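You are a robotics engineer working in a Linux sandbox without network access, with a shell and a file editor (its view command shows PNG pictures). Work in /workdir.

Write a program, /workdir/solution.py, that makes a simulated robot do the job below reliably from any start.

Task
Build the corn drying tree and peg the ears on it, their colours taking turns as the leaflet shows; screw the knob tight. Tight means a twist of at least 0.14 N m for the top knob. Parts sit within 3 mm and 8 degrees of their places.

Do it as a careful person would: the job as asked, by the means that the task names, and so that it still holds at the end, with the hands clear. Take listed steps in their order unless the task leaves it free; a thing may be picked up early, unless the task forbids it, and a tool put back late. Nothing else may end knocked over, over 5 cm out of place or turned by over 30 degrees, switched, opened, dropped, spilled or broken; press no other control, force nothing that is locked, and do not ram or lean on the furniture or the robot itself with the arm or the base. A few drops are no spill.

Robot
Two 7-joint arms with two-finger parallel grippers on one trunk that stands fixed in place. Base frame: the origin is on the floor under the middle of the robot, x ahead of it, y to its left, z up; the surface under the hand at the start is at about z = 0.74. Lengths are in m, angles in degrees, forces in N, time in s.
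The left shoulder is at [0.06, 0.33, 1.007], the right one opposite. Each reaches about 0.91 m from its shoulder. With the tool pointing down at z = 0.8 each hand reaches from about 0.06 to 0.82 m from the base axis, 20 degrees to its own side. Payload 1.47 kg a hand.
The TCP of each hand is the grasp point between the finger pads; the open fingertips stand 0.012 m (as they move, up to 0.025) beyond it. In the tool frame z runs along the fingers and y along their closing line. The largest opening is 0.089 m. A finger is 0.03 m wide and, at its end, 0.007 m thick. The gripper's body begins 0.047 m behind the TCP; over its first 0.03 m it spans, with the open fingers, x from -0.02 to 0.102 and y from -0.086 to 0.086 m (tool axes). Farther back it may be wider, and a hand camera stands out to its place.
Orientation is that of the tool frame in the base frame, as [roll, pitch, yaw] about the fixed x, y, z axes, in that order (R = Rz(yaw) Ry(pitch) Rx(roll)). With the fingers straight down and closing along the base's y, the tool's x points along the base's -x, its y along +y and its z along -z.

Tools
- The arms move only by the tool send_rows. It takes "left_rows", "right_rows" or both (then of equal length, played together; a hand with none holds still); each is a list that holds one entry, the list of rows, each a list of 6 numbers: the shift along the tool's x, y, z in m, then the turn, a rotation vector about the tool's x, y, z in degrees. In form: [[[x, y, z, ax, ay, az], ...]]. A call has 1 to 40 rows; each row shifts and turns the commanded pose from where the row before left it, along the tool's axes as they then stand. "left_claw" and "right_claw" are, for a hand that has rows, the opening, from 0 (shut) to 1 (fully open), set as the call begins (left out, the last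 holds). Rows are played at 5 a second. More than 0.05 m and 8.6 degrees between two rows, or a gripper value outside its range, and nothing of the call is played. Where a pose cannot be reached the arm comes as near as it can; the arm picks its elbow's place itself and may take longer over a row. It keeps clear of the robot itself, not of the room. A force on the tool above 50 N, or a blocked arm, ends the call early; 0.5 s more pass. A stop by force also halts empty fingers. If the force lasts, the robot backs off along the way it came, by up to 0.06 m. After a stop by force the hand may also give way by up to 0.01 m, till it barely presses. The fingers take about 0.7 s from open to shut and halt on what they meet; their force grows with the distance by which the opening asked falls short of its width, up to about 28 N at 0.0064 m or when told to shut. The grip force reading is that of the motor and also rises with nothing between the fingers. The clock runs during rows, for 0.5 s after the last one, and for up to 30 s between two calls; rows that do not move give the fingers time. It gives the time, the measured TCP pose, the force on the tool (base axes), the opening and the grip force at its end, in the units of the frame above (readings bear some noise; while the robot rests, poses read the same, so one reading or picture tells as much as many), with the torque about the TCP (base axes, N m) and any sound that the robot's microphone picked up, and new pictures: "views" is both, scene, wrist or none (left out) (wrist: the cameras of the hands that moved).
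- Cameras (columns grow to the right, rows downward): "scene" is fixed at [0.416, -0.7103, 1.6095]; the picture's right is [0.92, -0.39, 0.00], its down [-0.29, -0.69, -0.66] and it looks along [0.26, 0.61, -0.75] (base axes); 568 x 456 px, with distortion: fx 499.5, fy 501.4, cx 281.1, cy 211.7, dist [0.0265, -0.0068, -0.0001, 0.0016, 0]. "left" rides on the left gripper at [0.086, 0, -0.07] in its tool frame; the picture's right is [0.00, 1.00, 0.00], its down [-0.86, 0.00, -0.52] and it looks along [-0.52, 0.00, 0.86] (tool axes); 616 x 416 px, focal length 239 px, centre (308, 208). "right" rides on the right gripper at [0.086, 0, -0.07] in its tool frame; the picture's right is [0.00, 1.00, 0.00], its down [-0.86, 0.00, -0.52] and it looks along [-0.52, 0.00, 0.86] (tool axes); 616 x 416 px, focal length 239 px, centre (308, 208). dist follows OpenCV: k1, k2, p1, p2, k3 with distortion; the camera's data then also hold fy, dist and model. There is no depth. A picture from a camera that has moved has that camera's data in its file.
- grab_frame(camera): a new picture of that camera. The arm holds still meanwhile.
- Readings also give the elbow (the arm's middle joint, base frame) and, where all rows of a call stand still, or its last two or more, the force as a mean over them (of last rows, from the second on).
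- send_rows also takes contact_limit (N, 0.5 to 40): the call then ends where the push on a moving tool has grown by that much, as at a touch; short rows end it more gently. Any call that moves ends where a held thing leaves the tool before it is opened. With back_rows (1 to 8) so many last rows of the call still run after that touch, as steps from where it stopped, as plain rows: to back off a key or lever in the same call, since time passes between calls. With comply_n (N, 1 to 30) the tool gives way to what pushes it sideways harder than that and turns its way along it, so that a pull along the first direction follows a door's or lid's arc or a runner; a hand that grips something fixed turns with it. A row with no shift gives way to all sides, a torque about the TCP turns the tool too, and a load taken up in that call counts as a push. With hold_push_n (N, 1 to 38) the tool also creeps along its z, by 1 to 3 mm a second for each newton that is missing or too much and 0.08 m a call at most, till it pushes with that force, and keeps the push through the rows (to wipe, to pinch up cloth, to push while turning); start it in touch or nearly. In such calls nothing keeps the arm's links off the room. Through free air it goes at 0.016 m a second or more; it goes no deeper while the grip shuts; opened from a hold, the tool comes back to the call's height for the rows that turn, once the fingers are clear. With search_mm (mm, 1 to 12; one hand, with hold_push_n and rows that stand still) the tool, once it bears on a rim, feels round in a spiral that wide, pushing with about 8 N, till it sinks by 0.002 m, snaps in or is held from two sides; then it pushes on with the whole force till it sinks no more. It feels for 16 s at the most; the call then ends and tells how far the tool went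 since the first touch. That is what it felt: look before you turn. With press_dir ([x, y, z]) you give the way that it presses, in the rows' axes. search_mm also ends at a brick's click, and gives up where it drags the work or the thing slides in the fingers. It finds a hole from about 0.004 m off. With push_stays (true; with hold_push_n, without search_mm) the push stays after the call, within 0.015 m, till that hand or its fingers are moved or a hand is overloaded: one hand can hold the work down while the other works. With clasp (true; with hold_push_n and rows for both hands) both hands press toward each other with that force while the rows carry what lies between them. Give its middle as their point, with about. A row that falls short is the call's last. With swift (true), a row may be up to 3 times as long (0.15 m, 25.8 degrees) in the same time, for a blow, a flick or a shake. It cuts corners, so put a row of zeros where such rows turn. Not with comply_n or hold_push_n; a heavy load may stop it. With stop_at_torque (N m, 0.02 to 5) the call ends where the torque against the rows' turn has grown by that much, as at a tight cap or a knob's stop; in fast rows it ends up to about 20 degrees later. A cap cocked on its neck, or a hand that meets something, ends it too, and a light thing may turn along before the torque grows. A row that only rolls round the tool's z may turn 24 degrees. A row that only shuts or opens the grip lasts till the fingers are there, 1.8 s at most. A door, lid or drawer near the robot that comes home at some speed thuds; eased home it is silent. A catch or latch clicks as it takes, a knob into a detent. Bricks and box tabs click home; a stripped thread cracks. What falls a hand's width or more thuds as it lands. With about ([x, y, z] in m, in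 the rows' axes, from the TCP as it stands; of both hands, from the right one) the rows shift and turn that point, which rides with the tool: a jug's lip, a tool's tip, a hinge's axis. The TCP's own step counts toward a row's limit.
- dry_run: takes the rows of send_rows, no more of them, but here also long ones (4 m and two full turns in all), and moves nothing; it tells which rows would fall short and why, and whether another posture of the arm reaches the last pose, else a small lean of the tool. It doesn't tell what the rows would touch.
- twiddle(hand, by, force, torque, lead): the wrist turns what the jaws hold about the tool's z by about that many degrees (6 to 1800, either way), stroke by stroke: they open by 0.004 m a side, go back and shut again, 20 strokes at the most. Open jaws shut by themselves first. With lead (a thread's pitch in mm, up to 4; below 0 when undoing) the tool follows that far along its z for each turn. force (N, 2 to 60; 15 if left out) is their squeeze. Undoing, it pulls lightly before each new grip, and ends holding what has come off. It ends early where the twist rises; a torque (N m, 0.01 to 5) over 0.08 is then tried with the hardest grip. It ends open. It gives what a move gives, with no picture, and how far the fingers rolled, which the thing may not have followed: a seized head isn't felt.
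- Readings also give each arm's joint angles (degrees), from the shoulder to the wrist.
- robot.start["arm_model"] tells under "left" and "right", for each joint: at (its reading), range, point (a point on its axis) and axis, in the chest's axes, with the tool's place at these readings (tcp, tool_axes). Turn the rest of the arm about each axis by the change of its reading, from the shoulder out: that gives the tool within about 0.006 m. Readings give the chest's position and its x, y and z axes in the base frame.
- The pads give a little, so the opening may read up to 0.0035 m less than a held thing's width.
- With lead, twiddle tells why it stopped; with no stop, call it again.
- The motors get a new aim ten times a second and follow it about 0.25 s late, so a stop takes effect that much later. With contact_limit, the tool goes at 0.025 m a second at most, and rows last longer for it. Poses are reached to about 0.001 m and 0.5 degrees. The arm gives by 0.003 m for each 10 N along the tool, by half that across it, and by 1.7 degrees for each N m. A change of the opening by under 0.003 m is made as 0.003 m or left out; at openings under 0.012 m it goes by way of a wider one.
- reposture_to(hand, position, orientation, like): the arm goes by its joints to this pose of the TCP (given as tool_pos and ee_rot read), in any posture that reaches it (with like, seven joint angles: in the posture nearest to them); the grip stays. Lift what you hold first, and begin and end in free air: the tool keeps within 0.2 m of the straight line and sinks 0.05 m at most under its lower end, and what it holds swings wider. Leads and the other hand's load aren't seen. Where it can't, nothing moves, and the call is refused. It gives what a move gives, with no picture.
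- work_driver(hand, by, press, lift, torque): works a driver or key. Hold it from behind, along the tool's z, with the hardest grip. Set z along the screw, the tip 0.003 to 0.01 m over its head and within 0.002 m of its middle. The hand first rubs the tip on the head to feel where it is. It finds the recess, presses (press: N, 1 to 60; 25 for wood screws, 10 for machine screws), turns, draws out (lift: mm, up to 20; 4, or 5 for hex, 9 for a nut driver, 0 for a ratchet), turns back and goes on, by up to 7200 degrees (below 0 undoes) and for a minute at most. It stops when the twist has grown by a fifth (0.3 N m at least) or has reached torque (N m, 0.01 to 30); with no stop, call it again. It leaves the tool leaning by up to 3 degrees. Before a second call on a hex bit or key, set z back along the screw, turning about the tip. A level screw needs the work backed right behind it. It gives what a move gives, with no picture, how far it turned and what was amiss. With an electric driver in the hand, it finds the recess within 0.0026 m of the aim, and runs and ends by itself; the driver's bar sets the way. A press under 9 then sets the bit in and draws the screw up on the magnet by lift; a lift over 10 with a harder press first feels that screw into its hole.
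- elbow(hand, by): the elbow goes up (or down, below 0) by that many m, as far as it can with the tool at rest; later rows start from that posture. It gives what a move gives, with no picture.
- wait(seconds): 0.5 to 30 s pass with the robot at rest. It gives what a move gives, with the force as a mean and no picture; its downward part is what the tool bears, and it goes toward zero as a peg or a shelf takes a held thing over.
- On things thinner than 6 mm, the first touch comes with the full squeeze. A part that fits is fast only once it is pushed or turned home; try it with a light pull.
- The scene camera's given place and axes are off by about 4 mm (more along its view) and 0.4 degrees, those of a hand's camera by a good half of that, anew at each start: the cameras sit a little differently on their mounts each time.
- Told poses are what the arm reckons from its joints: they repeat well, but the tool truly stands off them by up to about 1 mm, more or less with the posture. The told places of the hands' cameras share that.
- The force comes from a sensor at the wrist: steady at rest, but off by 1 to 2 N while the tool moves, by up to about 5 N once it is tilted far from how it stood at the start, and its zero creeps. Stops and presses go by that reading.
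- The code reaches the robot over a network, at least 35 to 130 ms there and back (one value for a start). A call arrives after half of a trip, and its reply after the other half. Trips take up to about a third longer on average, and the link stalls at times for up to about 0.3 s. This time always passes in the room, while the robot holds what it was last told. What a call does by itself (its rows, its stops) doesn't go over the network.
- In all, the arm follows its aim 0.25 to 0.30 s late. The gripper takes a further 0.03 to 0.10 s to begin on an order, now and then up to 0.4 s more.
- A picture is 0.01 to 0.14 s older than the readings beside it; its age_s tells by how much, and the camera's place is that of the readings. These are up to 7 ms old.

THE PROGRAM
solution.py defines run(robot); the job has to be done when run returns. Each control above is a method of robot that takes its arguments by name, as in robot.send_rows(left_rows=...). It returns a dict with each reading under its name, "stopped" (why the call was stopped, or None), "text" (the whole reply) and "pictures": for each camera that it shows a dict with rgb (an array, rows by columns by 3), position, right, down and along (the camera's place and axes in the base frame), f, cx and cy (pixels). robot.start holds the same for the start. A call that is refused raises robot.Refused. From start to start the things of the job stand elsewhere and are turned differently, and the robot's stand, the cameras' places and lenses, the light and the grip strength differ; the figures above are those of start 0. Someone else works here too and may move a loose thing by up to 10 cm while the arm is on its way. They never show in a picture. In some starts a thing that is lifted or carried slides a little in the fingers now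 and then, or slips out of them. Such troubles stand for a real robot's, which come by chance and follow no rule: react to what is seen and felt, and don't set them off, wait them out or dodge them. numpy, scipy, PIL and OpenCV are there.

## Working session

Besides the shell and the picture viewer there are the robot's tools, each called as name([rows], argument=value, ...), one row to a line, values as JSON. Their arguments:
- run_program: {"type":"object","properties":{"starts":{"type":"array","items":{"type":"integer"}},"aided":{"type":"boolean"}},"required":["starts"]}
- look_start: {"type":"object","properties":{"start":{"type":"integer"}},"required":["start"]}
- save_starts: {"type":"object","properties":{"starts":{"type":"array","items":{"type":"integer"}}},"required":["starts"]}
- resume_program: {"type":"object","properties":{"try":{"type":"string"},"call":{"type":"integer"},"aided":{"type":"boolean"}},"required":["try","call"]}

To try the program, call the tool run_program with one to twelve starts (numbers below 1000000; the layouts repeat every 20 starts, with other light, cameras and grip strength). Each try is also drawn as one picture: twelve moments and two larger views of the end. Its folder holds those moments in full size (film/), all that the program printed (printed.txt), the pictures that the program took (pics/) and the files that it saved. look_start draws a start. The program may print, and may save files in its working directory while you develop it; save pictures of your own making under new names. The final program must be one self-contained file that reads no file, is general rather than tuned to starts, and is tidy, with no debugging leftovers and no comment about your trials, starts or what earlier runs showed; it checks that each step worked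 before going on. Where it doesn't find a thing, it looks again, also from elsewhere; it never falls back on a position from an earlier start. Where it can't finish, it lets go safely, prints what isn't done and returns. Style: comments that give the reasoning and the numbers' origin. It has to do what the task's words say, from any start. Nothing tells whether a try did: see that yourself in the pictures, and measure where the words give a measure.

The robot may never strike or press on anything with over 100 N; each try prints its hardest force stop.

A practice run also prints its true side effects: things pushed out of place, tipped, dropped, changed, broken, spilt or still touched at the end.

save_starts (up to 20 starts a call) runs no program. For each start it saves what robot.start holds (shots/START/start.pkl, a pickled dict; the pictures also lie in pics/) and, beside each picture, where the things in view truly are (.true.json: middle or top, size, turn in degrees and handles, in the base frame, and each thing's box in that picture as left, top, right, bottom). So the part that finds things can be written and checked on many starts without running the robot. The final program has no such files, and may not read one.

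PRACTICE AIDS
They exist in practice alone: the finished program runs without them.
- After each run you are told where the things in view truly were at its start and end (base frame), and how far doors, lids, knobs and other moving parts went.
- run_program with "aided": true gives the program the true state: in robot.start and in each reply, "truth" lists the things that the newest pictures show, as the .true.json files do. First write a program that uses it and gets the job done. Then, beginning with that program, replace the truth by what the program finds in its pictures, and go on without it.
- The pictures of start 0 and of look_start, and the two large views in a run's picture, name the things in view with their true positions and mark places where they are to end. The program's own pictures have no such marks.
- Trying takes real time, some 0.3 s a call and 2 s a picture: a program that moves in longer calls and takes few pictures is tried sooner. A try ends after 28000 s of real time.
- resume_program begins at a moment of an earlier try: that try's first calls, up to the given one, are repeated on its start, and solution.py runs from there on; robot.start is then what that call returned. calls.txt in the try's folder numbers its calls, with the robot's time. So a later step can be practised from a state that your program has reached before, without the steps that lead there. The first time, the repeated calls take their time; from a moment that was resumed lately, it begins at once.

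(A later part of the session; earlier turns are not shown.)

```bash
cd /workdir; ls; cat build.sh; wc -l src/*.py; diff -r src dev/src_030
```

```text
__pycache__
build.sh
dev
lib_dev.py
pics
runs
shots
solution.py
src
start0
summ.py
v
#!/bin/sh
# ./build.sh [final]
cat src/*.py > lib_dev.py
if [ "$1" = final ]; then cat src/*.py > solution.py; else cat src/*.py $1 dev/hook.py > solution.py; fi
python3 -m py_compile solution.py && wc -l solution.py
  269 src/10_head.py
  253 src/20_view.py
  257 src/30_find.py
  246 src/40_arm.py
  169 src/50_plan.py
  258 src/60_scene.py
  404 src/70_job.py
 1856 total
diff -r src/70_job.py dev/src_030/70_job.py
184,186c184,186
<     def bring_closer(self, things, target=None):
<         """Takes one of the things to the first halt of a route that leads to the target,
<         or with no target just out of the way; returns whether there is such a route."""
---
>     def bring_closer(self, things, target):
>         """Takes one of the things to the first halt of a route that leads to the target;
>         returns whether there is one."""
194,196c194,195
<                 legs = [(stand, TILTS, target), *((bed, WIDE_TILTS, stand) for bed in beds)]
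<                 if plan and all(self.plan(self.grips(halt.seat, tilts), goal)
<                                 for halt, tilts, goal in legs if goal):
---
>                 if plan and self.plan(self.grips(stand.seat, TILTS), target) and all(
>                         self.plan(self.grips(bed.seat, WIDE_TILTS), stand) for bed in beds):
319c318,319
<                     self.bring_closer([other]) for other in self.table.neighbours(things)):
---
>                     self.bring_closer([other], Target(other))
>                     for other in self.table.neighbours(things)):
```

```bash
cd /workdir; cat dev/src_030/*.py > solution.py; md5sum solution.py; cat src/70_job.py
```

```text
5a2a3802ee8f4ae6fe43e9e901fdd2e9  solution.py
# ---------------------------------------------------------------------------
# The job
# ---------------------------------------------------------------------------
# Poses of the left hand, mirrored for the right: together the viewpoints show each
# spot of the table from several sides.
VIEWPOINTS = [(0.54, 0.07, 10), (0.66, 0.3, 20), (0.4, 0.28, 5)]    # x, y, tilt
VIEW_HEIGHT = 1.03
TWIST = 0.23                    # N m: the 0.14 asked for, plus thread drag and sensor error
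TRIES = 6                       # for each step: enough to look from all sides and vary the grip


class Job:
    """The two arms at work."""

    def __init__(self, robot):
        self.mishaps = (Trouble, robot.Refused)
        self.arms = [Arm(robot, "left"), Arm(robot, "right")]
        self.table, self.tree, self.tight = Table(), None, False
        self.failures = []          # poses in which taking or putting has failed
        self.last_grasp = None

    # ----- moving and looking

    def obstacles(self, but=None):
        things = self.table.loose + (self.tree.things() if self.tree else [])
        return np.vstack([self.table.scenery, *(thing.surface for thing in without(things, but))])

    def go(self, arm, pose, opening=None, look=False):
        """Takes the hand over everything to the pose."""
        arm.untwist()
        start = arm.shifted(0)
        way = way_over([start, arm.eased(*start), arm.eased(*pose), pose],
                       max(opening or 0, arm.opening), self.obstacles(), arm.load)
        arm.move(*way, opening=opening, look=look)
        arm.keep_elbow_up()

    def rest(self, arm):
        if apart(arm.place, REST[arm.side]) > 0.02:
            self.go(arm, (REST[arm.side], 0, 0))

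    def travel(self, arm, pose, opening=None, look=False):
        """Like `go`, with the other hand out of the way first."""
        self.rest(self.arms[arm is self.arms[0]])
        self.go(arm, pose, opening, look)

    def look_around(self, heading):
        for arm in sorted(self.arms, key=lambda arm: abs(arm.place[1])):
            for x, y, tilt in VIEWPOINTS:
                place = np.array([x, arm.sign * y, VIEW_HEIGHT])
                self.travel(arm, (place, arm.sign * heading, tilt), FULL_OPENING, look=True)
                yield arm.view

    def survey(self, step, mishaps):
        """Finds the tree, whether the step's thing has got onto it, and all that is still
        loose. Looks from further sides while something is missing, or if mishaps pile up."""
        views, handled = [], name_of(step) if mishaps else None
        for rounds, heading in enumerate((0, -50, 35), 1):
            views += self.look_around(heading)
            if not self.tree:
                self.table.find_edges(views)
                for foot in find(resting("foot"), views, self.table.spots)[:1]:
                    self.tree = Tree(foot)
            found = self.tree and self.tree.locate(views, [])
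            if found and step not in self.tree.done:
                self.tree.confirm([step, *self.tree.undone][-1], views)
            if found and self.table.take_stock(views, self.tree, handled) and rounds >= mishaps - 1:
                break
        if not found:
            raise Trouble("the tree is not to be seen")
        if not self.table.covered:
            self.table.chart(views, self.tree.foot)

    # ----- taking and putting

    def grips(self, thing, tilts):
        """The easiest grip on the thing for each arm and tilt, as (cost, arm, thing,
        high pose, low pose)."""
        def shunned(low):       # after a grip has failed, another one is preferred
            return sum(4 for place, heading, _ in self.failures
                       if apart(place, low[0]) < 15 * MM and abs(wrap(heading - low[1], 180)) < 35)

        points, grips = self.obstacles(but=thing), []
        if thing.lying:         # it can be drawn away from a low edge, see `pick`
            points = points[points[:, 2] > TABLE + RIM]
        for arm, tilt in itertools.product(self.arms, tilts):
            choices = [(shunned(low), high, low) for high, low in grasps(arm, thing, tilt)]
            grasp = easiest(arm, choices, opening_for(thing), points)
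            if grasp:           # near things first, and each hand on its own side
                cost = grasp[0] + apart(arm.place, thing.base) - 4 * arm.sign * thing.base[1]
                grips.append((cost, arm, thing, *grasp[1:]))
        return grips

    def plan(self, grips, target):
        """Of the grips, the one that brings its thing to the target most easily, or None."""
        plans, margins = [], MARGINS if target.pin else AMPLE
        for cost, arm, thing, high, low in grips:
            load = Load(thing, low[0], tool_axes(*low[1:]))
            put = placing(arm, load, target, self.obstacles(but=thing), margins)
            if put:
                plans.append((cost + put[0], arm, thing, high, low))
        return min(plans, key=lambda plan: plan[0])[1:] if plans else None

    def pick(self, arm, thing, high, low):
        """Looks at the thing from close by and grips it. Returns False where it lies
        otherwise than the plan had it, which then has to be made anew."""
        self.last_grasp = high, low
        self.failures.append(low)   # till it has worked
        self.travel(arm, high, opening_for(thing), look=True)
        others = without(self.table.loose + self.tree.things(), thing)
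        seen = examine(thing, [arm.view], others)
        if not borne_out(seen, [arm.view], others):
            raise Trouble(f"the {thing.name} is no longer where it was")
        if seen.axis @ thing.axis > np.cos(np.radians(12)):
            short = arm.reach_down(high, low, seen.middle - thing.middle)
            if short < min(RIM + 3 * MM, 0.6 * np.ptp(seen.extent)):
                arm.grip(seen)
                if short > min(4 * MM, thing.height / 4):   # on a rim: too shallow to lift by
                    seen = arm.drag(18 * MM * way_off_rim(seen, arm.place, arm.view))
            elif short < RIM + 3 * MM and thing.off_rim is None:
                seen.off_rim = bearing(way_off_rim(seen, seen.middle, arm.view))
            else:
                raise Trouble(f"the fingers met something beside the {thing.name}")
        self.failures.pop()
        self.table.loose.remove(thing)
        if not arm.load:
            self.table.loose.append(seen)
        return bool(arm.load)

    def line_up(self, arm, target_now):
        """Holds the load over its target till both are seen where they are taken to be;
        returns the pose to let go in."""
        for _ in range(4):
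            choice = placing(arm, arm.load, target_now(), self.obstacles())
            if not choice:
                break
            _, high, planned = choice
            self.travel(arm, high, look=True)
            held = arm.find_load()
            if target_now().pin and not self.tree.locate([arm.view], [held, *self.table.loose]):
                raise Trouble("the tree is not where it was")
            _, low = target_now().poses(arm.load, high[1])
            if apart(low[0], planned[0]) < 6 * MM and abs(low[2] - planned[2]) < 6:
                return low
        raise Trouble(f"the {arm.load.thing.name} cannot be put in place with this grip")

    def put(self, arm, target_now):
        """Brings the load to the target, lets go and withdraws; returns it as it then stands."""
        for _ in range(3):
            pose = self.line_up(arm, target_now)
            if arm.lower(target_now(), pose):
                thing = arm.release()
                self.withdraw(arm, thing)
                return thing
            self.failures.append(pose)
            arm.move(target_now().poses(arm.load, arm.heading)[0], step=10 * MM)
        raise Trouble(f"the {arm.load.thing.name} does not go down to its seat")

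    def withdraw(self, arm, thing):
        """Lifts the open fingers straight off the thing, and off the rod, and looks."""
        top = thing.extent[1]
        if apart(thing.base, self.tree.foot.base) < 20 * MM:
            top = max(top, ROD_TOP)
        rise = top + 20 * MM + finger_drop(arm.tilt) - arm.aim[2]
        arm.move(arm.shifted(max(rise, 0) * UP), step=20 * MM, look=True)

    def routes(self, thing):
        """Halts on the table, those on the way to the tree first: a place to stand the
        thing on, or else one to lay it on before it is stood up there."""
        def drawback(spot):
            return (any(apart(spot, place) < WIDE_ROOM for place, _, _ in self.failures),
                    apart(spot, thing.middle) + apart(spot, self.tree.foot.base))

        spots = self.table.free_spots(thing, self.obstacles(but=thing))
        seats = [replace(thing, base=spot, axis=UP) for spot in sorted(spots, key=drawback)]
        stands = [Target(seat) for seat in seats if not self.tree.hems_in(seat)]
        return [[stand] for stand in stands] + [
            [Target(stand.seat.laid(direction)), stand]
            for stand in stands for direction in range(0, 360, 30) if thing.kind not in WHEELS]

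    def set_down(self, arm, halt):
        thing = self.put(arm, lambda: halt)
        self.table.loose.append(replace(halt.seat, yaw=thing.yaw))

    def bring_closer(self, things, target=None):
        """Takes one of the things to the first halt of a route that leads to the target,
        or with no target just out of the way; returns whether there is such a route."""
        for thing in things:
            grips = self.grips(thing, TILTS) if thing.lean <= UPRIGHT else []
            if not grips and thing.kind not in WHEELS:  # tilted far, the hand would meet the pegs
                grips = self.grips(thing, WIDE_TILTS)
            for route in self.routes(thing) if grips else []:
                plan = self.plan(grips, route[0])
                *beds, stand = route
                legs = [(stand, TILTS, target), *((bed, WIDE_TILTS, stand) for bed in beds)]
                if plan and all(self.plan(self.grips(halt.seat, tilts), goal)
                                for halt, tilts, goal in legs if goal):
                    if self.pick(*plan):
                        self.set_down(plan[0], route[0])
                    return True
        return False

    def put_aside(self, arm):
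        """Puts the load down at a halt or, if its grip allows none, back where it was taken."""
        for halt, *_ in self.routes(arm.load.at(arm.place, arm.axes)):
            if placing(arm, arm.load, halt, self.obstacles(), AMPLE):
                self.set_down(arm, halt)
                return
        high, low = self.last_grasp
        self.travel(arm, high)
        arm.feel(low)
        self.withdraw(arm, arm.release())

    def let_go(self):
        """Leaves both hands empty."""
        for arm in self.arms:
            if arm.load and arm.opening > arm.load.thing.radius:
                self.put_aside(arm)
            arm.load = None

    # ----- the steps

    def better_place(self):
        """Where the foot can be slid to so that the arms reach all of the tree and the
        large wheel is clear of the loose things; None if it stands about as well as it can."""
        foot, (left, right) = self.tree.foot, self.arms
        later = [thing for thing in self.table.loose if (thing.kind, None) not in STEPS[:2]]

        def drawback(spot):
            # The left arm is at full stretch over the far pegs, the right one over the knob.
            gap = min((apart(spot, thing.middle) for thing in later), default=1.0)
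            return sum(max(excess, 0) for excess in (
                apart(spot, left.shoulder) - 0.7, apart(spot, right.shoulder) - 0.66,
                spot[1] - 0.1, TREE_RADIUS + ROOM - gap))

        def room(spot):         # along the way there; a speck or two on the chart don't count
            way = np.linspace(foot.base, spot, 6)[1:]
            return min(self.table.covered.query(way[:, :2], k=[3])[0].min(),
                       *(apart(point, thing.middle) for point in way for thing in self.table.loose))

        worth_it = drawback(foot.base) - 12 * MM
        spots = [spot for spot in grid(foot.base, 0.15, 5 * MM)
                 if drawback(spot) < worth_it and room(spot) > foot.radius + 2 * MM]
        return min(spots, default=None,
                   key=lambda spot: 5 * drawback(spot) + apart(spot, foot.base))

    def slide_foot(self):
        """Slides the foot to a better place, if any. It is too heavy to carry. Eased upward
        and pushed by a finger's face as far down its rod as the hand gets, it doesn't tip."""
        foot, opening, spot = self.tree.foot, 40 * MM, self.better_place()
        if spot is None:
            return
        shift, points = spot - foot.base, beside(self.obstacles(), foot.base)
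        for arm in reversed(self.arms):
            choices = []
            for heading, tilt in itertools.product(headings_at(arm, spot, 10), TILTS[:3]):
                high, low = ((at_height(foot.base, least_height(tilt, floor)), heading, tilt)
                             for floor in (ROD_TOP + 17 * MM, ROD_TOP - 65 * MM))
                if arm.reaches(high[0] + shift, heading, tilt):
                    choices.append((8 * abs(level(heading) @ unit(shift)), high, low))
            choice = easiest(arm, choices, opening, np.vstack([points, self.table.scenery - shift]))
            if choice:
                break
        else:
            return
        self.travel(arm, choice[1], opening, look=True)
        if (not self.tree.locate([arm.view], self.table.loose)
                or apart(self.tree.foot.base, foot.base) > 5 * MM):
            raise Trouble("the foot is no longer where it was")
        arm.reach_down(*choice[1:], self.tree.foot.base - foot.base)
        arm.set_opening(0)
        if arm.opening > 4 * MM:    # sliding takes about 9 N
            arm.feel(*map(arm.shifted, (2 * MM * UP, shift + 2 * MM * UP, shift)), limit=30)
        arm.set_opening(opening)
        self.tree.shift_to(arm.place)
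        self.withdraw(arm, self.tree.foot)
        if not self.tree.locate([arm.view], self.table.loose):
            raise Trouble("the foot did not come along")

    def trapped(self, step):
        return [thing for thing in self.table.loose
                if thing.name == name_of(step) and self.tree.hems_in(thing)]

    def take_off(self):
        """Stands the thing that went onto the tree last back on the table."""
        if not self.tree.done or ("knob", None) in self.tree.done:
            raise Trouble("nothing can be taken off the tree to make room")
        target = self.tree.undo()
        self.table.loose.append(target.seat)
        self.bring_closer([target.seat], target)
        if self.tree.hems_in(self.table.loose[-1]):
            raise Trouble(f"the {target.seat.name} does not come off the tree")
        self.tree.track([next(self.look_around(0))], self.table.loose)  # its wheel has tipped

    def dig_out(self, step):
        """Takes the tree apart till that step's thing, which has fallen into it or close
        by, can be put aside. Then builds the tree up again."""
        for _ in STEPS:
            if not self.trapped(step):
                break
            if not self.bring_closer(self.trapped(step), self.tree.target(step)):
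                self.take_off()
        else:
            raise Trouble(f"the {name_of(step)} cannot be got out of the tree")
        while self.tree.undone and self.tree.undone[-1] != step:
            self.add(self.tree.undone[-1])

    def take(self, step):
        """Gets that step's thing into a hand that can put it on the tree; returns the arm."""
        for _ in range(12):         # enough to clear neighbours, tree and rim, and for two halts
            target = self.tree.target(step)
            things = [thing for thing in self.table.loose if thing.name == name_of(step)]
            if not things:
                raise Trouble(f"no {name_of(step)} is to be seen")
            plan = self.plan([grip for thing in things if thing.lean <= UPRIGHT
                              for grip in self.grips(thing, TILTS)], target)
            if plan and self.pick(*plan):
                return plan[0]
            if plan or self.bring_closer(things, target) or any(
                    self.bring_closer([other]) for other in self.table.neighbours(things)):
                continue
            if not self.trapped(step):
                break
            self.dig_out(step)
        raise Trouble(f"no {name_of(step)} can be brought to the tree")

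    def add(self, step):
        """Puts that step's thing on the tree and sees that it sits there."""
        if not self.tree.wheels:
            self.slide_foot()
        arm = self.take(step)
        thing = self.put(arm, lambda: self.tree.target(step))
        if thing.kind == "ear":     # the wheel has tipped under it
            self.tree.track([arm.view], [thing, *self.table.loose])
        if not self.tree.confirm(step, [arm.view]):
            raise Trouble(f"the {thing.name} is not seen in its seat")

    def tighten(self):
        """Screws the knob down till the wrist feels the twist, and sees that it is down."""
        knob = self.tree.target(("knob", None)).seat
        points = beside(self.obstacles(), knob.base)
        for arm in sorted(self.arms, key=lambda arm: apart(arm.place, knob.base)):
            choices = [(0.0, *poses) for poses in grasps(arm, knob, 0)]
            grasp = easiest(arm, choices, opening_for(knob), points)
            if grasp:
                break
        else:
            raise Trouble("the knob is out of reach")
        _, high, low = grasp
        self.travel(arm, high, opening_for(knob), look=True)
        if arm.reach_down(high, low, self.tree.find_knob(arm.view).base - knob.base) > 3 * MM:
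            raise Trouble("the fingers met something beside the knob")
        for _ in range(5):          # ten turns, where six take it down its thread
            arm.command("twiddle", by=720, lead=THREAD_PITCH, torque=TWIST)
            if arm.reply["stopped"]:
                break
        twisted = "torque asked" in (arm.reply["stopped"] or "")
        self.withdraw(arm, knob)
        self.tree.find_knob(arm.view)
        if not twisted or self.tree.knob_gap > 2.5 * MM:
            raise Trouble("the knob is not screwed home")
        self.tight = True

    def insist(self, step):
        """Does the step; after a mishap takes stock and tries again."""
        for attempt in range(TRIES):
            try:
                if attempt or not self.tree:
                    self.let_go()
                    self.survey(step, attempt)
                if self.tree.undone:
                    self.dig_out(step)
                if step not in self.tree.done:
                    self.add(step)
                if step[0] == "knob" and not self.tight:
                    self.tighten()
                return True
            except self.mishaps as mishap:
                print(f"Mishap: {mishap}")
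        return False

    def work(self):
        # The tree can be built on with an ear short, but not without a part. That ear gets
        # a second turn once the others are out of the way.
        for step in STEPS + STEPS:
            if not self.insist(step) and step[1] is None:
                break
        for clear_up in (self.let_go, *(partial(self.rest, arm) for arm in self.arms)):
            try:
                clear_up()
            except self.mishaps as mishap:
                print(f"Mishap: {mishap}")
        missing = Counter(name_of(step) for step in STEPS
                          if not self.tree or step not in self.tree.done)
        if missing:
            print("Not done: the tree lacks",
                  ", ".join(f"{count} x {name}" for name, count in missing.items()))
        if not self.tight:
            print("Not done: the knob is not tight.")
        if self.tight and not missing:
            print("Done: the tree is built, the knob is tight and all ears are pegged.")


def run(robot):
    Job(robot).work()
```

```bash
cd /workdir; md5sum solution.py; ls runs/032_start239; grep -n -i -B12 -A6 "blocked" runs/032_start239/trace.txt | cut -c1-260 | head -80
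```

```text
5a2a3802ee8f4ae6fe43e9e901fdd2e9  solution.py
calls.txt
film
film.png
log.pkl
pics
printed.txt
solution.py
trace.txt
385-566.7 r take/pick/reach_down/feel [510.6  -0.9 779.8] h-15 t24 w38.6 F[-0.3 -0.4 -0.1] Tz0.04 q[66, 30, -26, 120, -21, 21, 78] e[16, -17, 124]  
386-567.7 r take/pick/grip/set_opening [510.6  -0.7 780.3] h-15 t24 w29.6 F[-0.4 -0.3  0. ] Tz0.05 q[66, 29, -26, 120, -21, 21, 78] e[16, -17, 124]  
387-570.6 r travel/go/_move1/move [648.3 -58.6 978.3] h20 t24 w29.6 F[-0.5 -0.5 -0.4] Tz0.03 q[38, 18, -14, 101, 4, 37, 2] e[18, -25, 127] PIC73 
388-      fit exactly knob [651.1 -57.3 942. ] d[-0.   0.1 -0. ] ax[ 0.4 -0.1] yaw35.3 s0.93 n1
389-      fit track small wheel [650.3 -57.3 863. ] d[-0.4  0.4  0. ] ax[-0.  -0.4] yaw3.8 s0.85 n1
390-572.2 r add/put/lower/feel [647.9 -58.2 957.1] h20 t24 w29.6 F[-0.3 -0.4 -0.2] Tz0.04 q[38, 20, -14, 103, 4, 34, 2] e[18, -25, 127]  
391-573.8 r add/put/lower/feel [647.9 -58.7 948.3] h20 t24 w29.6 F[-0.5 -1.   0.2] Tz0.03 q[38, 20, -14, 104, 4, 33, 2] e[19, -25, 126]  stopped in row 5 (right hand): the force on the tool changed by as much as was asked; the commanded pose now l
392-575.1 r add/put/lower/feel [648.1 -59.3 943.4] h20 t24 w29.6 F[ 2.1 -1.4 -0.4] Tz0.04 q[38, 20, -14, 104, 4, 32, 2] e[19, -25, 126]  stopped in row 4 (right hand): the force on the tool changed by as much as was asked; the commanded pose now l
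393-576.1 r add/put/release/set_opening [647.7 -57.9 943.4] h20 t24 w39.8 F[-0.1 -0.5 -0.2] Tz0.05 q[38, 20, -14, 104, 4, 32, 3] e[19, -25, 126]  
394-577.3 r put/withdraw/_move1/move [647.9 -58.3 980. ] h20 t24 w39.8 F[-0.5 -0.4 -0.2] Tz0.02 q[38, 18, -14, 101, 3, 37, 3] e[18, -25, 127] PIC74 
395-      fit confirm knob [650.3 -58.3 906. ] d[ 0.  -0.9 -0.5] ax[ 1.2 -0.3] yaw33.9 s0.92 n1
396-581.5 r rest/go/_move1/move [ 340.1 -360.6 1028.2] h0 t0 w39.8 F[-0.1 -0.7 -0.4] Tz0.01 q[23, -43, -21, 140, -14, 81, 9] e[-8, -41, 125]  
397:585.0 l travel/go/_move1/move [455.9 296.3 907.1] h-43 t14 w40.2 F[-0.5  0.8  0.3] Tz-0.01 q[63, -33, -62, 147, -30, 42, -19] e[4, 48, 127] PIC75 the left forearm leant on something, up to 73 N | hardest press of base, trunk or arm so far: 72 N | stops so 
398:## Mishap: the left hand was stopped: stopped in row 10 (left hand): the arm was blocked (forearm on something outside); the commanded pose is now the measured one
399-588.2 l travel/go/_move1/move [ 539.9   70.3 1030.2] h0 t10 w88.9 F[-0.2  0.9  0.2] Tz-0.03 q[72, 8, -45, 102, 1, 63, 28] e[12, 27, 129] PIC76 hardest press of base, trunk or arm so far: 72 N | stops so far: 1
400-591.0 l travel/go/_move1/move [ 660.2  300.7 1029.8] h-0 t20 w88.9 F[-0.4  1.2 -0.1] Tz-0.06 q[52, 14, -54, 102, 15, 50, -7] e[16, 28, 128] PIC77 hardest press of base, trunk or arm so far: 72 N | stops so far: 1
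401-593.8 l travel/go/_move1/move [ 400.5  280.7 1030.1] h-0 t5 w88.9 F[-0.1  0.9 -0.2] Tz0.0 q[53, -39, -34, 135, -24, 75, 30] e[-1, 47, 126] PIC78 hardest press of base, trunk or arm so far: 72 N | stops so far: 1
402-595.8 l rest/go/_move1/move [ 460.1  349.9 1030. ] h0 t0 w88.9 F[0.  0.7 0.1] Tz0.0 q[57, -26, -50, 122, -20, 77, 15] e[4, 43, 129]  hardest press of base, trunk or arm so far: 72 N | stops so far: 1
403-599.0 r travel/go/_move1/move [ 539.1  -69.3 1029.5] h0 t10 w88.9 F[-0.4 -0.6  0. ] Tz0.03 q[35, 6, -5, 102, -5, 64, 32] e[13, -29, 129] PIC79 hardest press of base, trunk or arm so far: 72 N | stops so far: 1
404-601.9 r travel/go/_move1/move [ 660.4 -299.7 1029.5] h0 t20 w88.9 F[-0.4 -0.6  0. ] Tz0.05 q[17, 9, -15, 103, 2, 48, 2] e[16, -31, 129] PIC80 hardest press of base, trunk or arm so far: 72 N | stops so far: 1
```

```bash
cd /workdir; cat src/40_arm.py src/50_plan.py
```

```text
# ---------------------------------------------------------------------------
# Arms
# ---------------------------------------------------------------------------
# Link lengths from robot.start["arm_model"]: shoulder to elbow, elbow to wrist,
# and the wrist's distance from the tool's axis and behind the TCP.
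UPPER_ARM, FOREARM, WRIST_ASIDE, WRIST_BEHIND = 0.2977, 0.3512, 0.076, 0.247
STILL = [0.0] * 6
# A tilt adds reach. The wide ones serve for fallen things, which a quarter turn stands up.
TILTS, WIDE_TILTS = (0, 12, 24, 34), (-32, -20, -10, 0, 12, 24, 34, 46, 58)
# Where each hand waits. Drawn farther back, the left arm swings its elbow out to the wall.
REST = {"left": np.array([0.46, 0.35, 1.03]), "right": np.array([0.34, -0.36, 1.03])}
ELBOW_UP = [0, -20, 0, 120, 0, 80, 0]       # joint angles, roughly, with the hand at rest


class Arm:
    """One arm with its hand and camera. Poses are (place, heading, tilt)."""

    def __init__(self, robot, side):
        self.robot, self.side = robot, side
        self.sign, self.other = (1, "right") if side == "left" else (-1, "left")
        self.shoulder = (np.array(robot.start["chest position"])
                         + robot.start["arm_model"][side]["point"][0])
        self.mount = np.zeros(3)
        self.bias = np.zeros(3)     # from the told TCP to the one that the pictures go by
        self.view, self.load, self.stuck = None, None, False
        self._read(robot.start)
        calibrate(self.view)
        self.aim, self.aim_axes = self.place, self.axes

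    def _read(self, reply):
        told, angles = np.array(reply[f"{self.side}_tool_pos"]), reply[f"{self.side}_ee_rot"]
        self.reply = reply
        self.axes = Rotation.from_euler("xyz", angles, degrees=True).as_matrix()
        self.opening = reply[f"{self.side}_gripper_width"]
        self.joints = np.array(reply[f"{self.side}_joint angles"])
        if self.side in reply["pictures"]:
            self.view = View(reply["pictures"][self.side], self.opening, self.mount)
            self.bias = self.view.tool_place - told
        self.place = told + self.bias
        self.tilt = float(np.degrees(np.arctan2(self.axes[2, 0], -self.axes[2, 2])))
        # The last joint tells which full turn the heading is in, so that later
        # turns go the way round on which that joint has room.
        rough = self.outward(self.place) + self.sign * self.joints[6]
        self.heading = rough + wrap(bearing(self.axes[:, 1]) + 90 - rough)

    def outward(self, place):
        return bearing(place - self.shoulder)

    def posture(self, place, heading, tilt):
        """With the elbow up: the wrist's distance from the shoulder, its bend, and
        the last joint's turn from its middle."""
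        axes = tool_axes(heading, tilt)
        fingers = axes[:, 2]
        forearm = level(self.outward(place))
        for _ in range(4):
            aside = unit(forearm - (forearm @ fingers) * fingers)
            wrist = place - WRIST_BEHIND * fingers - WRIST_ASIDE * aside - self.shoulder
            span = np.linalg.norm(wrist)
            cosine = (span ** 2 + FOREARM ** 2 - UPPER_ARM ** 2) / (2 * span * FOREARM)
            # The forearm's roll axis lies 0.222 rad under the line from elbow to wrist.
            pitch = np.arcsin(wrist[2] / span) - np.arccos(min(cosine, 1.0)) - 0.222
            forearm = np.cos(pitch) * level(bearing(wrist)) + np.sin(pitch) * UP
        return (span, np.degrees(np.arccos(np.clip(forearm @ fingers, -1, 1))),
                bearing(aside @ axes))

    def reaches(self, place, heading, tilt):
        """The arm stretches to 0.649 m, the last joint turns 175 degrees either way, a
        wrist that passes through straight may come out flipped, and each hand takes up
        0.1 m around its axis. Tilted farther, the hand would hang under its fingertips."""
        if not -40 < tilt < 66:
            return False
        span, bend, roll = self.posture(place, heading, tilt)
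        wrist = place - WRIST_BEHIND * tool_axes(heading, tilt)[:, 2]
        room = min(apart(point, REST[self.other]) for point in (place, wrist))
        return 0.17 < span < 0.636 and bend > 20 and abs(roll) < 150 and room > 0.21

    def eased(self, place, heading, tilt):
        """The pose with the least tilt that this place allows. The hand swings about in
        such poses only: tilted far, its wrist could pass through straight."""
        if -5 < tilt < 28:
            return place, heading, tilt
        within = [less for less in TILTS if self.posture(place, heading, less)[0] < 0.62]
        return place, heading, min(within, default=tilt)

    def play(self, rows, opening=None, look=False, **options):
        """Plays rows; returns whether they ran to their end."""
        stopped = None
        for first in range(0, len(rows), 40):
            batch = [[float(value) for value in row] for row in rows[first:first + 40]]
            call = {f"{self.side}_rows": [batch], **options}
            if opening is not None:
                call[f"{self.side}_claw"] = float(np.clip(opening / FULL_OPENING, 0, 1))
            if look and first + 40 >= len(rows):
                call["views"] = "wrist"
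            self._read(self.robot.send_rows(**call))
            for row in batch:
                self.aim = self.aim + self.aim_axes @ row[:3]
                self.aim_axes = self.aim_axes @ turn(row[3:])
            stopped = self.reply["stopped"]
            if stopped:
                break
        # Rows count from the commanded pose, which the tool misses by some 0.4 mm
        # at random. So the reckoned aim is only eased toward the reading, unless
        # the robot has set it anew at a stop.
        miss = Rotation.from_matrix(self.axes @ self.aim_axes.T).as_rotvec(degrees=True)
        short = np.linalg.norm(self.place - self.aim) > 4 * MM or np.linalg.norm(miss) > 2.5
        share = 1.0 if stopped or short else 0.3
        self.aim = self.aim + share * (self.place - self.aim)
        self.aim_axes = turn(share * miss) @ self.aim_axes
        return not (stopped or short)

    def rows_through(self, poses, step):
        """Straight legs through the poses, with a pause at each corner so that the
        lagging arm doesn't cut it."""
        rows, place, axes = [], self.aim, self.aim_axes
        start = np.r_[place, self.heading, self.tilt]
        for pose in poses:
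            end = np.r_[pose]
            count = 1 + int(max(np.linalg.norm((end - start)[:3]) / step,
                                np.linalg.norm((end - start)[3:]) / 7.8))
            if rows and count > 1:
                rows.append(STILL)
            for values in np.linspace(start, end, count + 1)[1:]:
                next_axes = tool_axes(*values[3:])
                rows.append([*(values[:3] - place) @ axes,
                             *Rotation.from_matrix(axes.T @ next_axes).as_rotvec(degrees=True)])
                place, axes = values[:3], next_axes
            start = end
        return rows

    def move(self, *poses, step=0.04, **options):
        """Goes through free air. A miss is made good once: a load may have left the
        commanded pose elsewhere than reckoned."""
        for way in (poses, poses[-1:]):
            if self.play(self.rows_through(way, step) + [STILL], **options):
                return
            if self.reply["stopped"]:
                raise Trouble(f"the {self.side} hand was stopped: {self.reply['stopped']}")
        self.stuck = True
        raise Trouble(f"the {self.side} hand fell short of its aim")

    def feel(self, *poses, limit=4, step=5 * MM):
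        """Goes slowly and stops at a push of `limit` N; returns whether it got there."""
        return self.play(self.rows_through(poses, step), contact_limit=limit)

    def reach_down(self, high, low, shift):
        """From the high pose to the low one, both put right by the shift; returns by how
        much it stopped short."""
        self.feel((high[0] + shift - 5 * MM * UP, *high[1:]), (low[0] + shift, *low[1:]))
        return self.place[2] - (low[0] + shift)[2]

    def shifted(self, shift):
        return self.aim + shift, self.heading, self.tilt

    def set_opening(self, opening, look=False):
        self.play([STILL], opening, look)

    def command(self, control, **arguments):
        """One of the robot's own routines, after which rows count from where it ended."""
        self._read(getattr(self.robot, control)(hand=self.side, **arguments))
        self.aim, self.aim_axes = self.place, self.axes

    def keep_elbow_up(self):
        """Left to itself the elbow wanders sideways, toward the wall or over the table."""
        pitch, roll = np.radians(self.joints[1:3])
        if abs(np.sin(pitch) * np.sin(roll)) > 0.35:    # its hinge is 20 degrees off level
            self.command("elbow", by=0.25)

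    def untwist(self):
        """The shoulder or the wrist may have flipped over, which brings joints near their
        stops. Undoing that swings the hand, so it is done high up."""
        _, _, upper_roll, _, forearm_roll, wrist_bend, _ = self.joints
        if self.stuck or wrist_bend < 0 or abs(upper_roll) > 100 or abs(forearm_roll) > 140:
            high = REST[self.side] + 0.07 * UP
            self.feel(self.shifted((high - self.aim) * UP), limit=10)
            with suppress(self.robot.Refused):  # no way from here: the next place may have one
                self.command("reposture_to", position=high.tolist(), orientation=[180, 0, 0],
                             like=ELBOW_UP)
                self.stuck = False

    def grip(self, thing):
        self.set_opening(0)
        # The pads give by up to 3.5 mm, and an ear is slimmer toward its tip.
        if not -5 * MM < self.opening - 2 * thing.radius < 3 * MM:
            self.set_opening(opening_for(thing))
            raise Trouble(f"the fingers did not close on the {thing.name}")
        closing = self.axes[:, 1]   # the pads have centred it on this line, and squared it up
        squaring = turn(np.degrees(thing.axis @ closing) * np.cross(closing, thing.axis))
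        centring = closing * ((self.place - thing.middle) @ closing)
        self.load = Load(thing.moved(centring, squaring, thing.middle), self.place, self.axes)

    def release(self):
        """Opens the fingers; returns the thing as it then stands."""
        thing, self.load = self.load.at(self.place, self.axes), None
        self.set_opening(opening_for(thing))
        return thing

    def drag(self, shift):
        """Draws the load along its floor and lets go of it."""
        self.feel(self.shifted(MM * UP), self.shifted(shift + MM * UP), limit=8)
        return self.release()

    def check_grip(self):
        if self.opening < self.load.thing.radius:
            raise Trouble(f"the {self.load.thing.name} slipped out of the fingers")

    def find_load(self):
        """Finds in the last picture how the thing sits in the fingers now."""
        self.check_grip()
        held = follow(self.load.at(self.view.tool_place, self.view.tool_axes), self.view)
        if held.score > FOUND:
            self.load = Load(held, self.view.tool_place, self.view.tool_axes)
        return held

    def lower(self, target, pose):
        """Feels the load down its pin to the pose; returns whether it can be let go."""
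        place, heading, tilt = pose
        axis, home = UP, place
        if target.pin:
            axis, home = target.seat.axis, self.load.pose_for(target.seat, heading)[0]
        over_pin = self.feel((home + (target.pin + 7 * MM) * axis, heading, tilt))
        # Aim past the seat, to feel it: a loose wheel first tips by up to 10 mm.
        past = 0 if place[2] > home[2] + MM else 12 * MM
        gap, threaded, searched = np.inf, False, False
        for _ in range(6 if over_pin else 0):
            # Once on the rod, a bore binds with some 3 N for each 0.5 mm that the hand is off.
            self.feel(self.shifted(-((self.aim - place) @ axis + past) * axis),
                      limit=7 if threaded and target.on_rod else 3, step=2.5 * MM)
            self.check_grip()
            before, gap = gap, (self.place - place) @ axis
            threaded = (self.place - home) @ axis < target.pin - 10 * MM
            if gap < (5.5 * MM if searched or not target.pin else 2.5 * MM):
                return True
            if before - gap < 2 * MM:
                if threaded or not target.pin:
                    break
                # Caught on the pin's tip, where more push would only swivel it in the fingers.
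                self.play([STILL] * 4, hold_push_n=3, search_mm=3.5,
                          press_dir=(-axis @ self.aim_axes).tolist())
                self.aim, searched = self.place, True
                if np.linalg.norm(np.cross(self.place - place, axis)) > 6 * MM:
                    break       # it has strayed, or sunk beside the pin
        self.check_grip()
        return threaded         # then it finds its own way down


# ---------------------------------------------------------------------------
# Choosing grips and ways
# ---------------------------------------------------------------------------
OVER_ALL = TABLE + 80 * MM      # clears whatever stands loose on the table or a tray
# Room round the hand, down to the error of its place. A halt on the table can be chosen
# freely, so there only the ample ones will do.
MARGINS = np.array([12, 8, 5, 3, 1.5]) * MM
AMPLE = MARGINS[:2]
# Fingertips over an upright thing's underside: over the ear tray's 10 mm pegs, a
# wheel's spokes, and the tray's rim where the thing is tall enough.
TIP_HEIGHTS = {"ear": 13 * MM, "short spacer": 4 * MM, "long spacer": 17 * MM, "washer": 1.5 * MM,
               "knob": 7.5 * MM, "large wheel": 10 * MM, "small wheel": 10 * MM}


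@dataclass
class Load:
    """A thing in the fingers, as it stood with the tool at `place` and `axes`."""
    thing: Thing
    place: np.ndarray
    axes: np.ndarray

    def at(self, place, axes):
        return self.thing.moved(place - self.place, axes @ self.axes.T, self.place)

    def pose_for(self, seat, heading):
        """The tool pose that brings the thing into the seat."""
        x, _, z = self.thing.axis @ self.axes
        tilt = wrap(bearing([-z, x]) - bearing([seat.axis[2], seat.axis @ level(heading)]))
        offset = (self.thing.base - self.place) @ self.axes
        return seat.base - tool_axes(heading, tilt) @ offset, heading, tilt


@dataclass
class Target:
    """Where a thing is to go: its `seat`, and the length of rod or peg above that."""
    seat: Thing
    pin: float = 0.0

    @property
    def on_rod(self):
        return self.pin > 0 and self.seat.kind != "ear"

    def poses(self, load, heading):
        """The pose from which the camera sees the pin's tip, and the pose to let go in.
        That is higher than the seat where the hand would meet the rod or the table."""
        place, heading, tilt = load.pose_for(self.seat, heading)
        if self.on_rod:
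            tip = ring(at_height(self.seat.base, ROD_TOP), UP, 4 * MM, 8)
            early = lift_needed((place, heading, tilt), opening_for(self.seat), tip, 2 * MM)
            over = self.pin + 28 * MM
        else:
            early = max(least_height(tilt, self.seat.extent[0] + MM) - place[2], 0)
            over = early + 75 * MM
        return (place + over * UP, heading, tilt), (place + early * UP, heading, tilt)


def opening_for(thing):
    """No wider than need be: the small parts' tray is only 54 mm wide inside."""
    return 2 * thing.radius + 10 * MM


def beside(points, place):
    """Leaves out the points of a rod or peg at that place, and of what is on it: the
    hand is meant to come close to those."""
    return points[np.hypot(*(points - place).T[:2]) > 20 * MM]


def lift_needed(pose, opening, points, margin, load=None):
    """How far the hand and its load would have to rise to be over all the points
    that lie under them, or within `margin` of that. 0 if they are clear."""
    place, axes = pose[0], tool_axes(*pose[1:])
    lift = 0.0
    if load:
        held = load.at(place, axes)
        own = held.surface
        under = (np.hypot(*(points - held.middle).T[:2])
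                 < np.hypot(*(own - held.middle).T[:2]).max() + margin)
        lift = (np.max(points[under, 2] + margin, initial=OVER_ALL)
                - min(held.base[2], own[:, 2].min()))
    points = (points - place) @ axes
    points = points[(np.abs(points[:, 1]) < 0.11) & (np.abs(points[:, 0]) < 0.25)]
    # Where the plumb line through each point enters and leaves each box of the hand.
    faces = ((hand_boxes(opening) + [[-margin], [margin]])[:, :, :, None] - points.T)
    faces /= axes[2][:, None] + 1e-9
    enters, leaves = faces.min(axis=1).max(axis=1), faces.max(axis=1).min(axis=1)
    return max(lift, np.max(-enters[enters < leaves], initial=0.0))


def easiest(arm, choices, opening, points, margins=MARGINS):
    """Of (extra cost, high pose, low pose), the choice with the most room for the hand
    and the easiest posture, as (cost, high pose, low pose); None if there is none."""
    possible = []
    for extra, high, low in choices:
        if arm.reaches(*low) and arm.reaches(*high):
            span, bend, roll = arm.posture(*high)
            strain = (roll / 110) ** 2 + max(span - 0.6, 0) / 0.04 + max(35 - bend, 0) / 20
            possible.append((extra + strain + abs(low[2]) / 100, high, low))
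    chosen = None
    for cost, high, low in sorted(possible, key=lambda choice: choice[0]):
        for margin in margins:
            total = cost + 6 * MM / margin
            if chosen and total >= chosen[0]:
                break
            if lift_needed(low, opening, points, margin) <= 0:
                chosen = total, high, low
    return chosen


def headings_at(arm, place, step, first=0.0):
    """Headings `first` + n * `step`, within the full turn that the wrist has there."""
    outward = arm.outward(place)
    return outward + wrap(first + np.arange(0, 360, step) - outward)


def grasps(arm, thing, tilt):
    """Ways to take the thing with that tilt, as (high pose, low pose)."""
    (bottom, top), middle, tips = thing.extent, thing.middle, TIP_HEIGHTS[thing.kind]
    if thing.lying:
        step, first, tips = 180, bearing(thing.axis), 4 * MM
    elif thing.off_rim is not None:     # along the rim, with the fingers' edges flush
        step, first = 180, thing.off_rim
        middle = middle + (18 * MM - thing.radius) * level(thing.off_rim)
    else:                       # a hub has twelve flats, the first 15 degrees off a spoke
        step, first = {"small wheel": 30, "large wheel": 15}.get(thing.kind, 10), thing.yaw + 15
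    for heading in headings_at(arm, middle, step, first):
        if thing.lying:         # so far along it that it can be stood down in this grip
            place = thing.base + thing.axis * min(thing.height / 2 + 7 * MM, 30 * MM)
        else:                   # at the middle of the pads, 8 mm beyond the TCP
            place = middle - 8 * MM * tool_axes(heading, tilt)[:, 2]
        yield [(at_height(place, least_height(tilt, floor)), heading, tilt)
               for floor in (max(OVER_ALL, top + 12 * MM), bottom + tips)]


def placing(arm, load, target, points, margins=MARGINS):
    """The easiest way to bring the load to the target."""
    seat, step, first = target.seat, 10, 0.0
    if seat.kind == "small wheel" and target.on_rod:
        # The leaflet lines a spoke up with a yellow ear's; that recurs every 30 degrees.
        step, first = 30, bearing(load.axes[:, 1]) + 90 + seat.yaw - load.thing.yaw
    if seat.lying:
        step, first = 180, bearing(seat.axis)
    if target.pin:
        points = beside(points, seat.base)
    choices = [(0.0, *target.poses(load, heading))
               for heading in headings_at(arm, seat.base, step, first)]
    return easiest(arm, choices, opening_for(seat), points, margins)


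def way_over(poses, opening, points, load):
    """The lowest way along the poses that keeps 12 mm from all the points."""
    way, bends = [np.r_[poses[0]]], set()
    for end in (np.r_[pose] for pose in poses[1:]):
        count = int(max(apart(way[-1], end) / (10 * MM), np.linalg.norm((end - way[-1])[3:]) / 5))
        if (end != way[-1]).any():
            way += list(np.linspace(way[-1], end, count + 2)[1:])
            bends.add(len(way) - 1)
    way, corners = np.array(way), []
    for index, values in enumerate(way):
        values[2] = max(values[2], OVER_ALL + finger_drop(values[4]))
        values[2] += lift_needed((values[:3], *values[3:]), opening, points, 12 * MM, load)
        # Like a string drawn over the heights: corners that lie under it drop out.
        while len(corners) > 1 and way[corners[-1], 2] < 0.5 * MM + np.interp(
                corners[-1], [corners[-2], index], way[[corners[-2], index], 2]):
            corners.pop()
        corners.append(index)
    way[:, 2] = np.interp(range(len(way)), corners, way[corners, 2])
    return [(values[:3], *values[3:]) for values in way[sorted(bends.union(corners))]] + poses[-1:]
```

```bash
cd /workdir; sed -n 397p runs/032_start239/trace.txt; grep -n " l " runs/032_start239/trace.txt | awk -F: '$1<398' | tail -8 | cut -c1-220; ls runs/032_start239/pics | sed -n 70,82p; cat runs/032_start239/printed.txt | head -40
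```

```text
585.0 l travel/go/_move1/move [455.9 296.3 907.1] h-43 t14 w40.2 F[-0.5  0.8  0.3] Tz-0.01 q[63, -33, -62, 147, -30, 42, -19] e[4, 48, 127] PIC75 the left forearm leant on something, up to 73 N | hardest press of base, trunk or arm so far: 72 N | stops so far: 1 | stopped in row 10 (left hand): the arm was blocked (forearm on something outside); the commanded pose is now t
271:361.5 l take/pick/grip/set_opening [713.1  81.2 786.6] h-75 t24 w30.0 F[-1.   0.4 -0.2] Tz0.08 q[15, 50, 2, 79, 29, 43, -79] e[31, 26, 116]  
272:365.7 l travel/go/_move1/move [552.  -38.5 903.7] h0 t24 w30.0 F[-0.6  1.5 -0.4] Tz-0.08 q[74, 24, -37, 109, -2, 33, 43] e[13, 18, 126] PIC49 
275:368.5 l add/put/lower/feel [551.5 -38.4 852.9] h0 t24 w30.0 F[-0.4  1.3 -0.5] Tz-0.06 q[72, 29, -34, 111, 0, 26, 43] e[14, 17, 124]  
276:372.0 l add/put/lower/feel [551.7 -38.9 823.5] h0 t24 w30.0 F[-0.8  1.5  0.6] Tz-0.07 q[70, 33, -33, 111, 2, 23, 44] e[15, 15, 123]  stopped in row 15 (left hand): the force on the tool changed by as much as was aske
277:373.0 l add/put/release/set_opening [551.6 -38.9 823.4] h0 t24 w40.2 F[-0.7  1.4 -0.4] Tz-0.07 q[70, 33, -33, 111, 2, 23, 44] e[15, 15, 123]  
278:374.6 l put/withdraw/_move1/move [551.7 -38.9 893.7] h0 t24 w40.2 F[-0.7  1.4 -0.2] Tz-0.08 q[73, 25, -36, 109, -2, 32, 44] e[14, 18, 125] PIC50 
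281:379.5 l rest/go/_move1/move [ 459.7  350.4 1030.5] h-0 t0 w40.2 F[ 0.4  0.6 -0.4] Tz0.01 q[58, -26, -51, 122, -21, 77, 15] e[4, 44, 128]  
397:585.0 l travel/go/_move1/move [455.9 296.3 907.1] h-43 t14 w40.2 F[-0.5  0.8  0.3] Tz-0.01 q[63, -33, -62, 147, -30, 42, -19] e[4, 48, 127] PIC75 the left forearm leant on something, up to 73 N | hardest press of bas
101_left.png
105_left.json
105_left.png
110_left.json
110_left.png
112_right.json
112_right.png
118_right.json
118_right.png
122_right.json
122_right.png
123_right.json
123_right.png
DROP yellow ear [0.62 0.13 0.88] ('large wheel', 2) 168.8
Mishap: dev
Mishap: the left hand was stopped: stopped in row 10 (left hand): the arm was blocked (forearm on something outside); the commanded pose is now the measured one
Mishap: nothing can be taken off the tree to make room
Mishap: nothing can be taken off the tree to make room
Mishap: nothing can be taken off the tree to make room
Mishap: nothing can be taken off the tree to make room
Mishap: nothing can be taken off the tree to make room
DROP cream ear [0.64 0.09 0.95] ('small wheel', 3) 859.1
Mishap: dev
Mishap: the left hand was stopped: stopped in row 6 (left hand): the held thing left the tool; the commanded pose is now the measured one
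Mishap: no purple ear can be brought to the tree
Mishap: nothing can be taken off the tree to make room
Mishap: nothing can be taken off the tree to make room
Mishap: nothing can be taken off the tree to make room
Mishap: nothing can be taken off the tree to make room
Not done: the tree lacks 1 x purple ear
real 1429 cpu 133 pics 199
```

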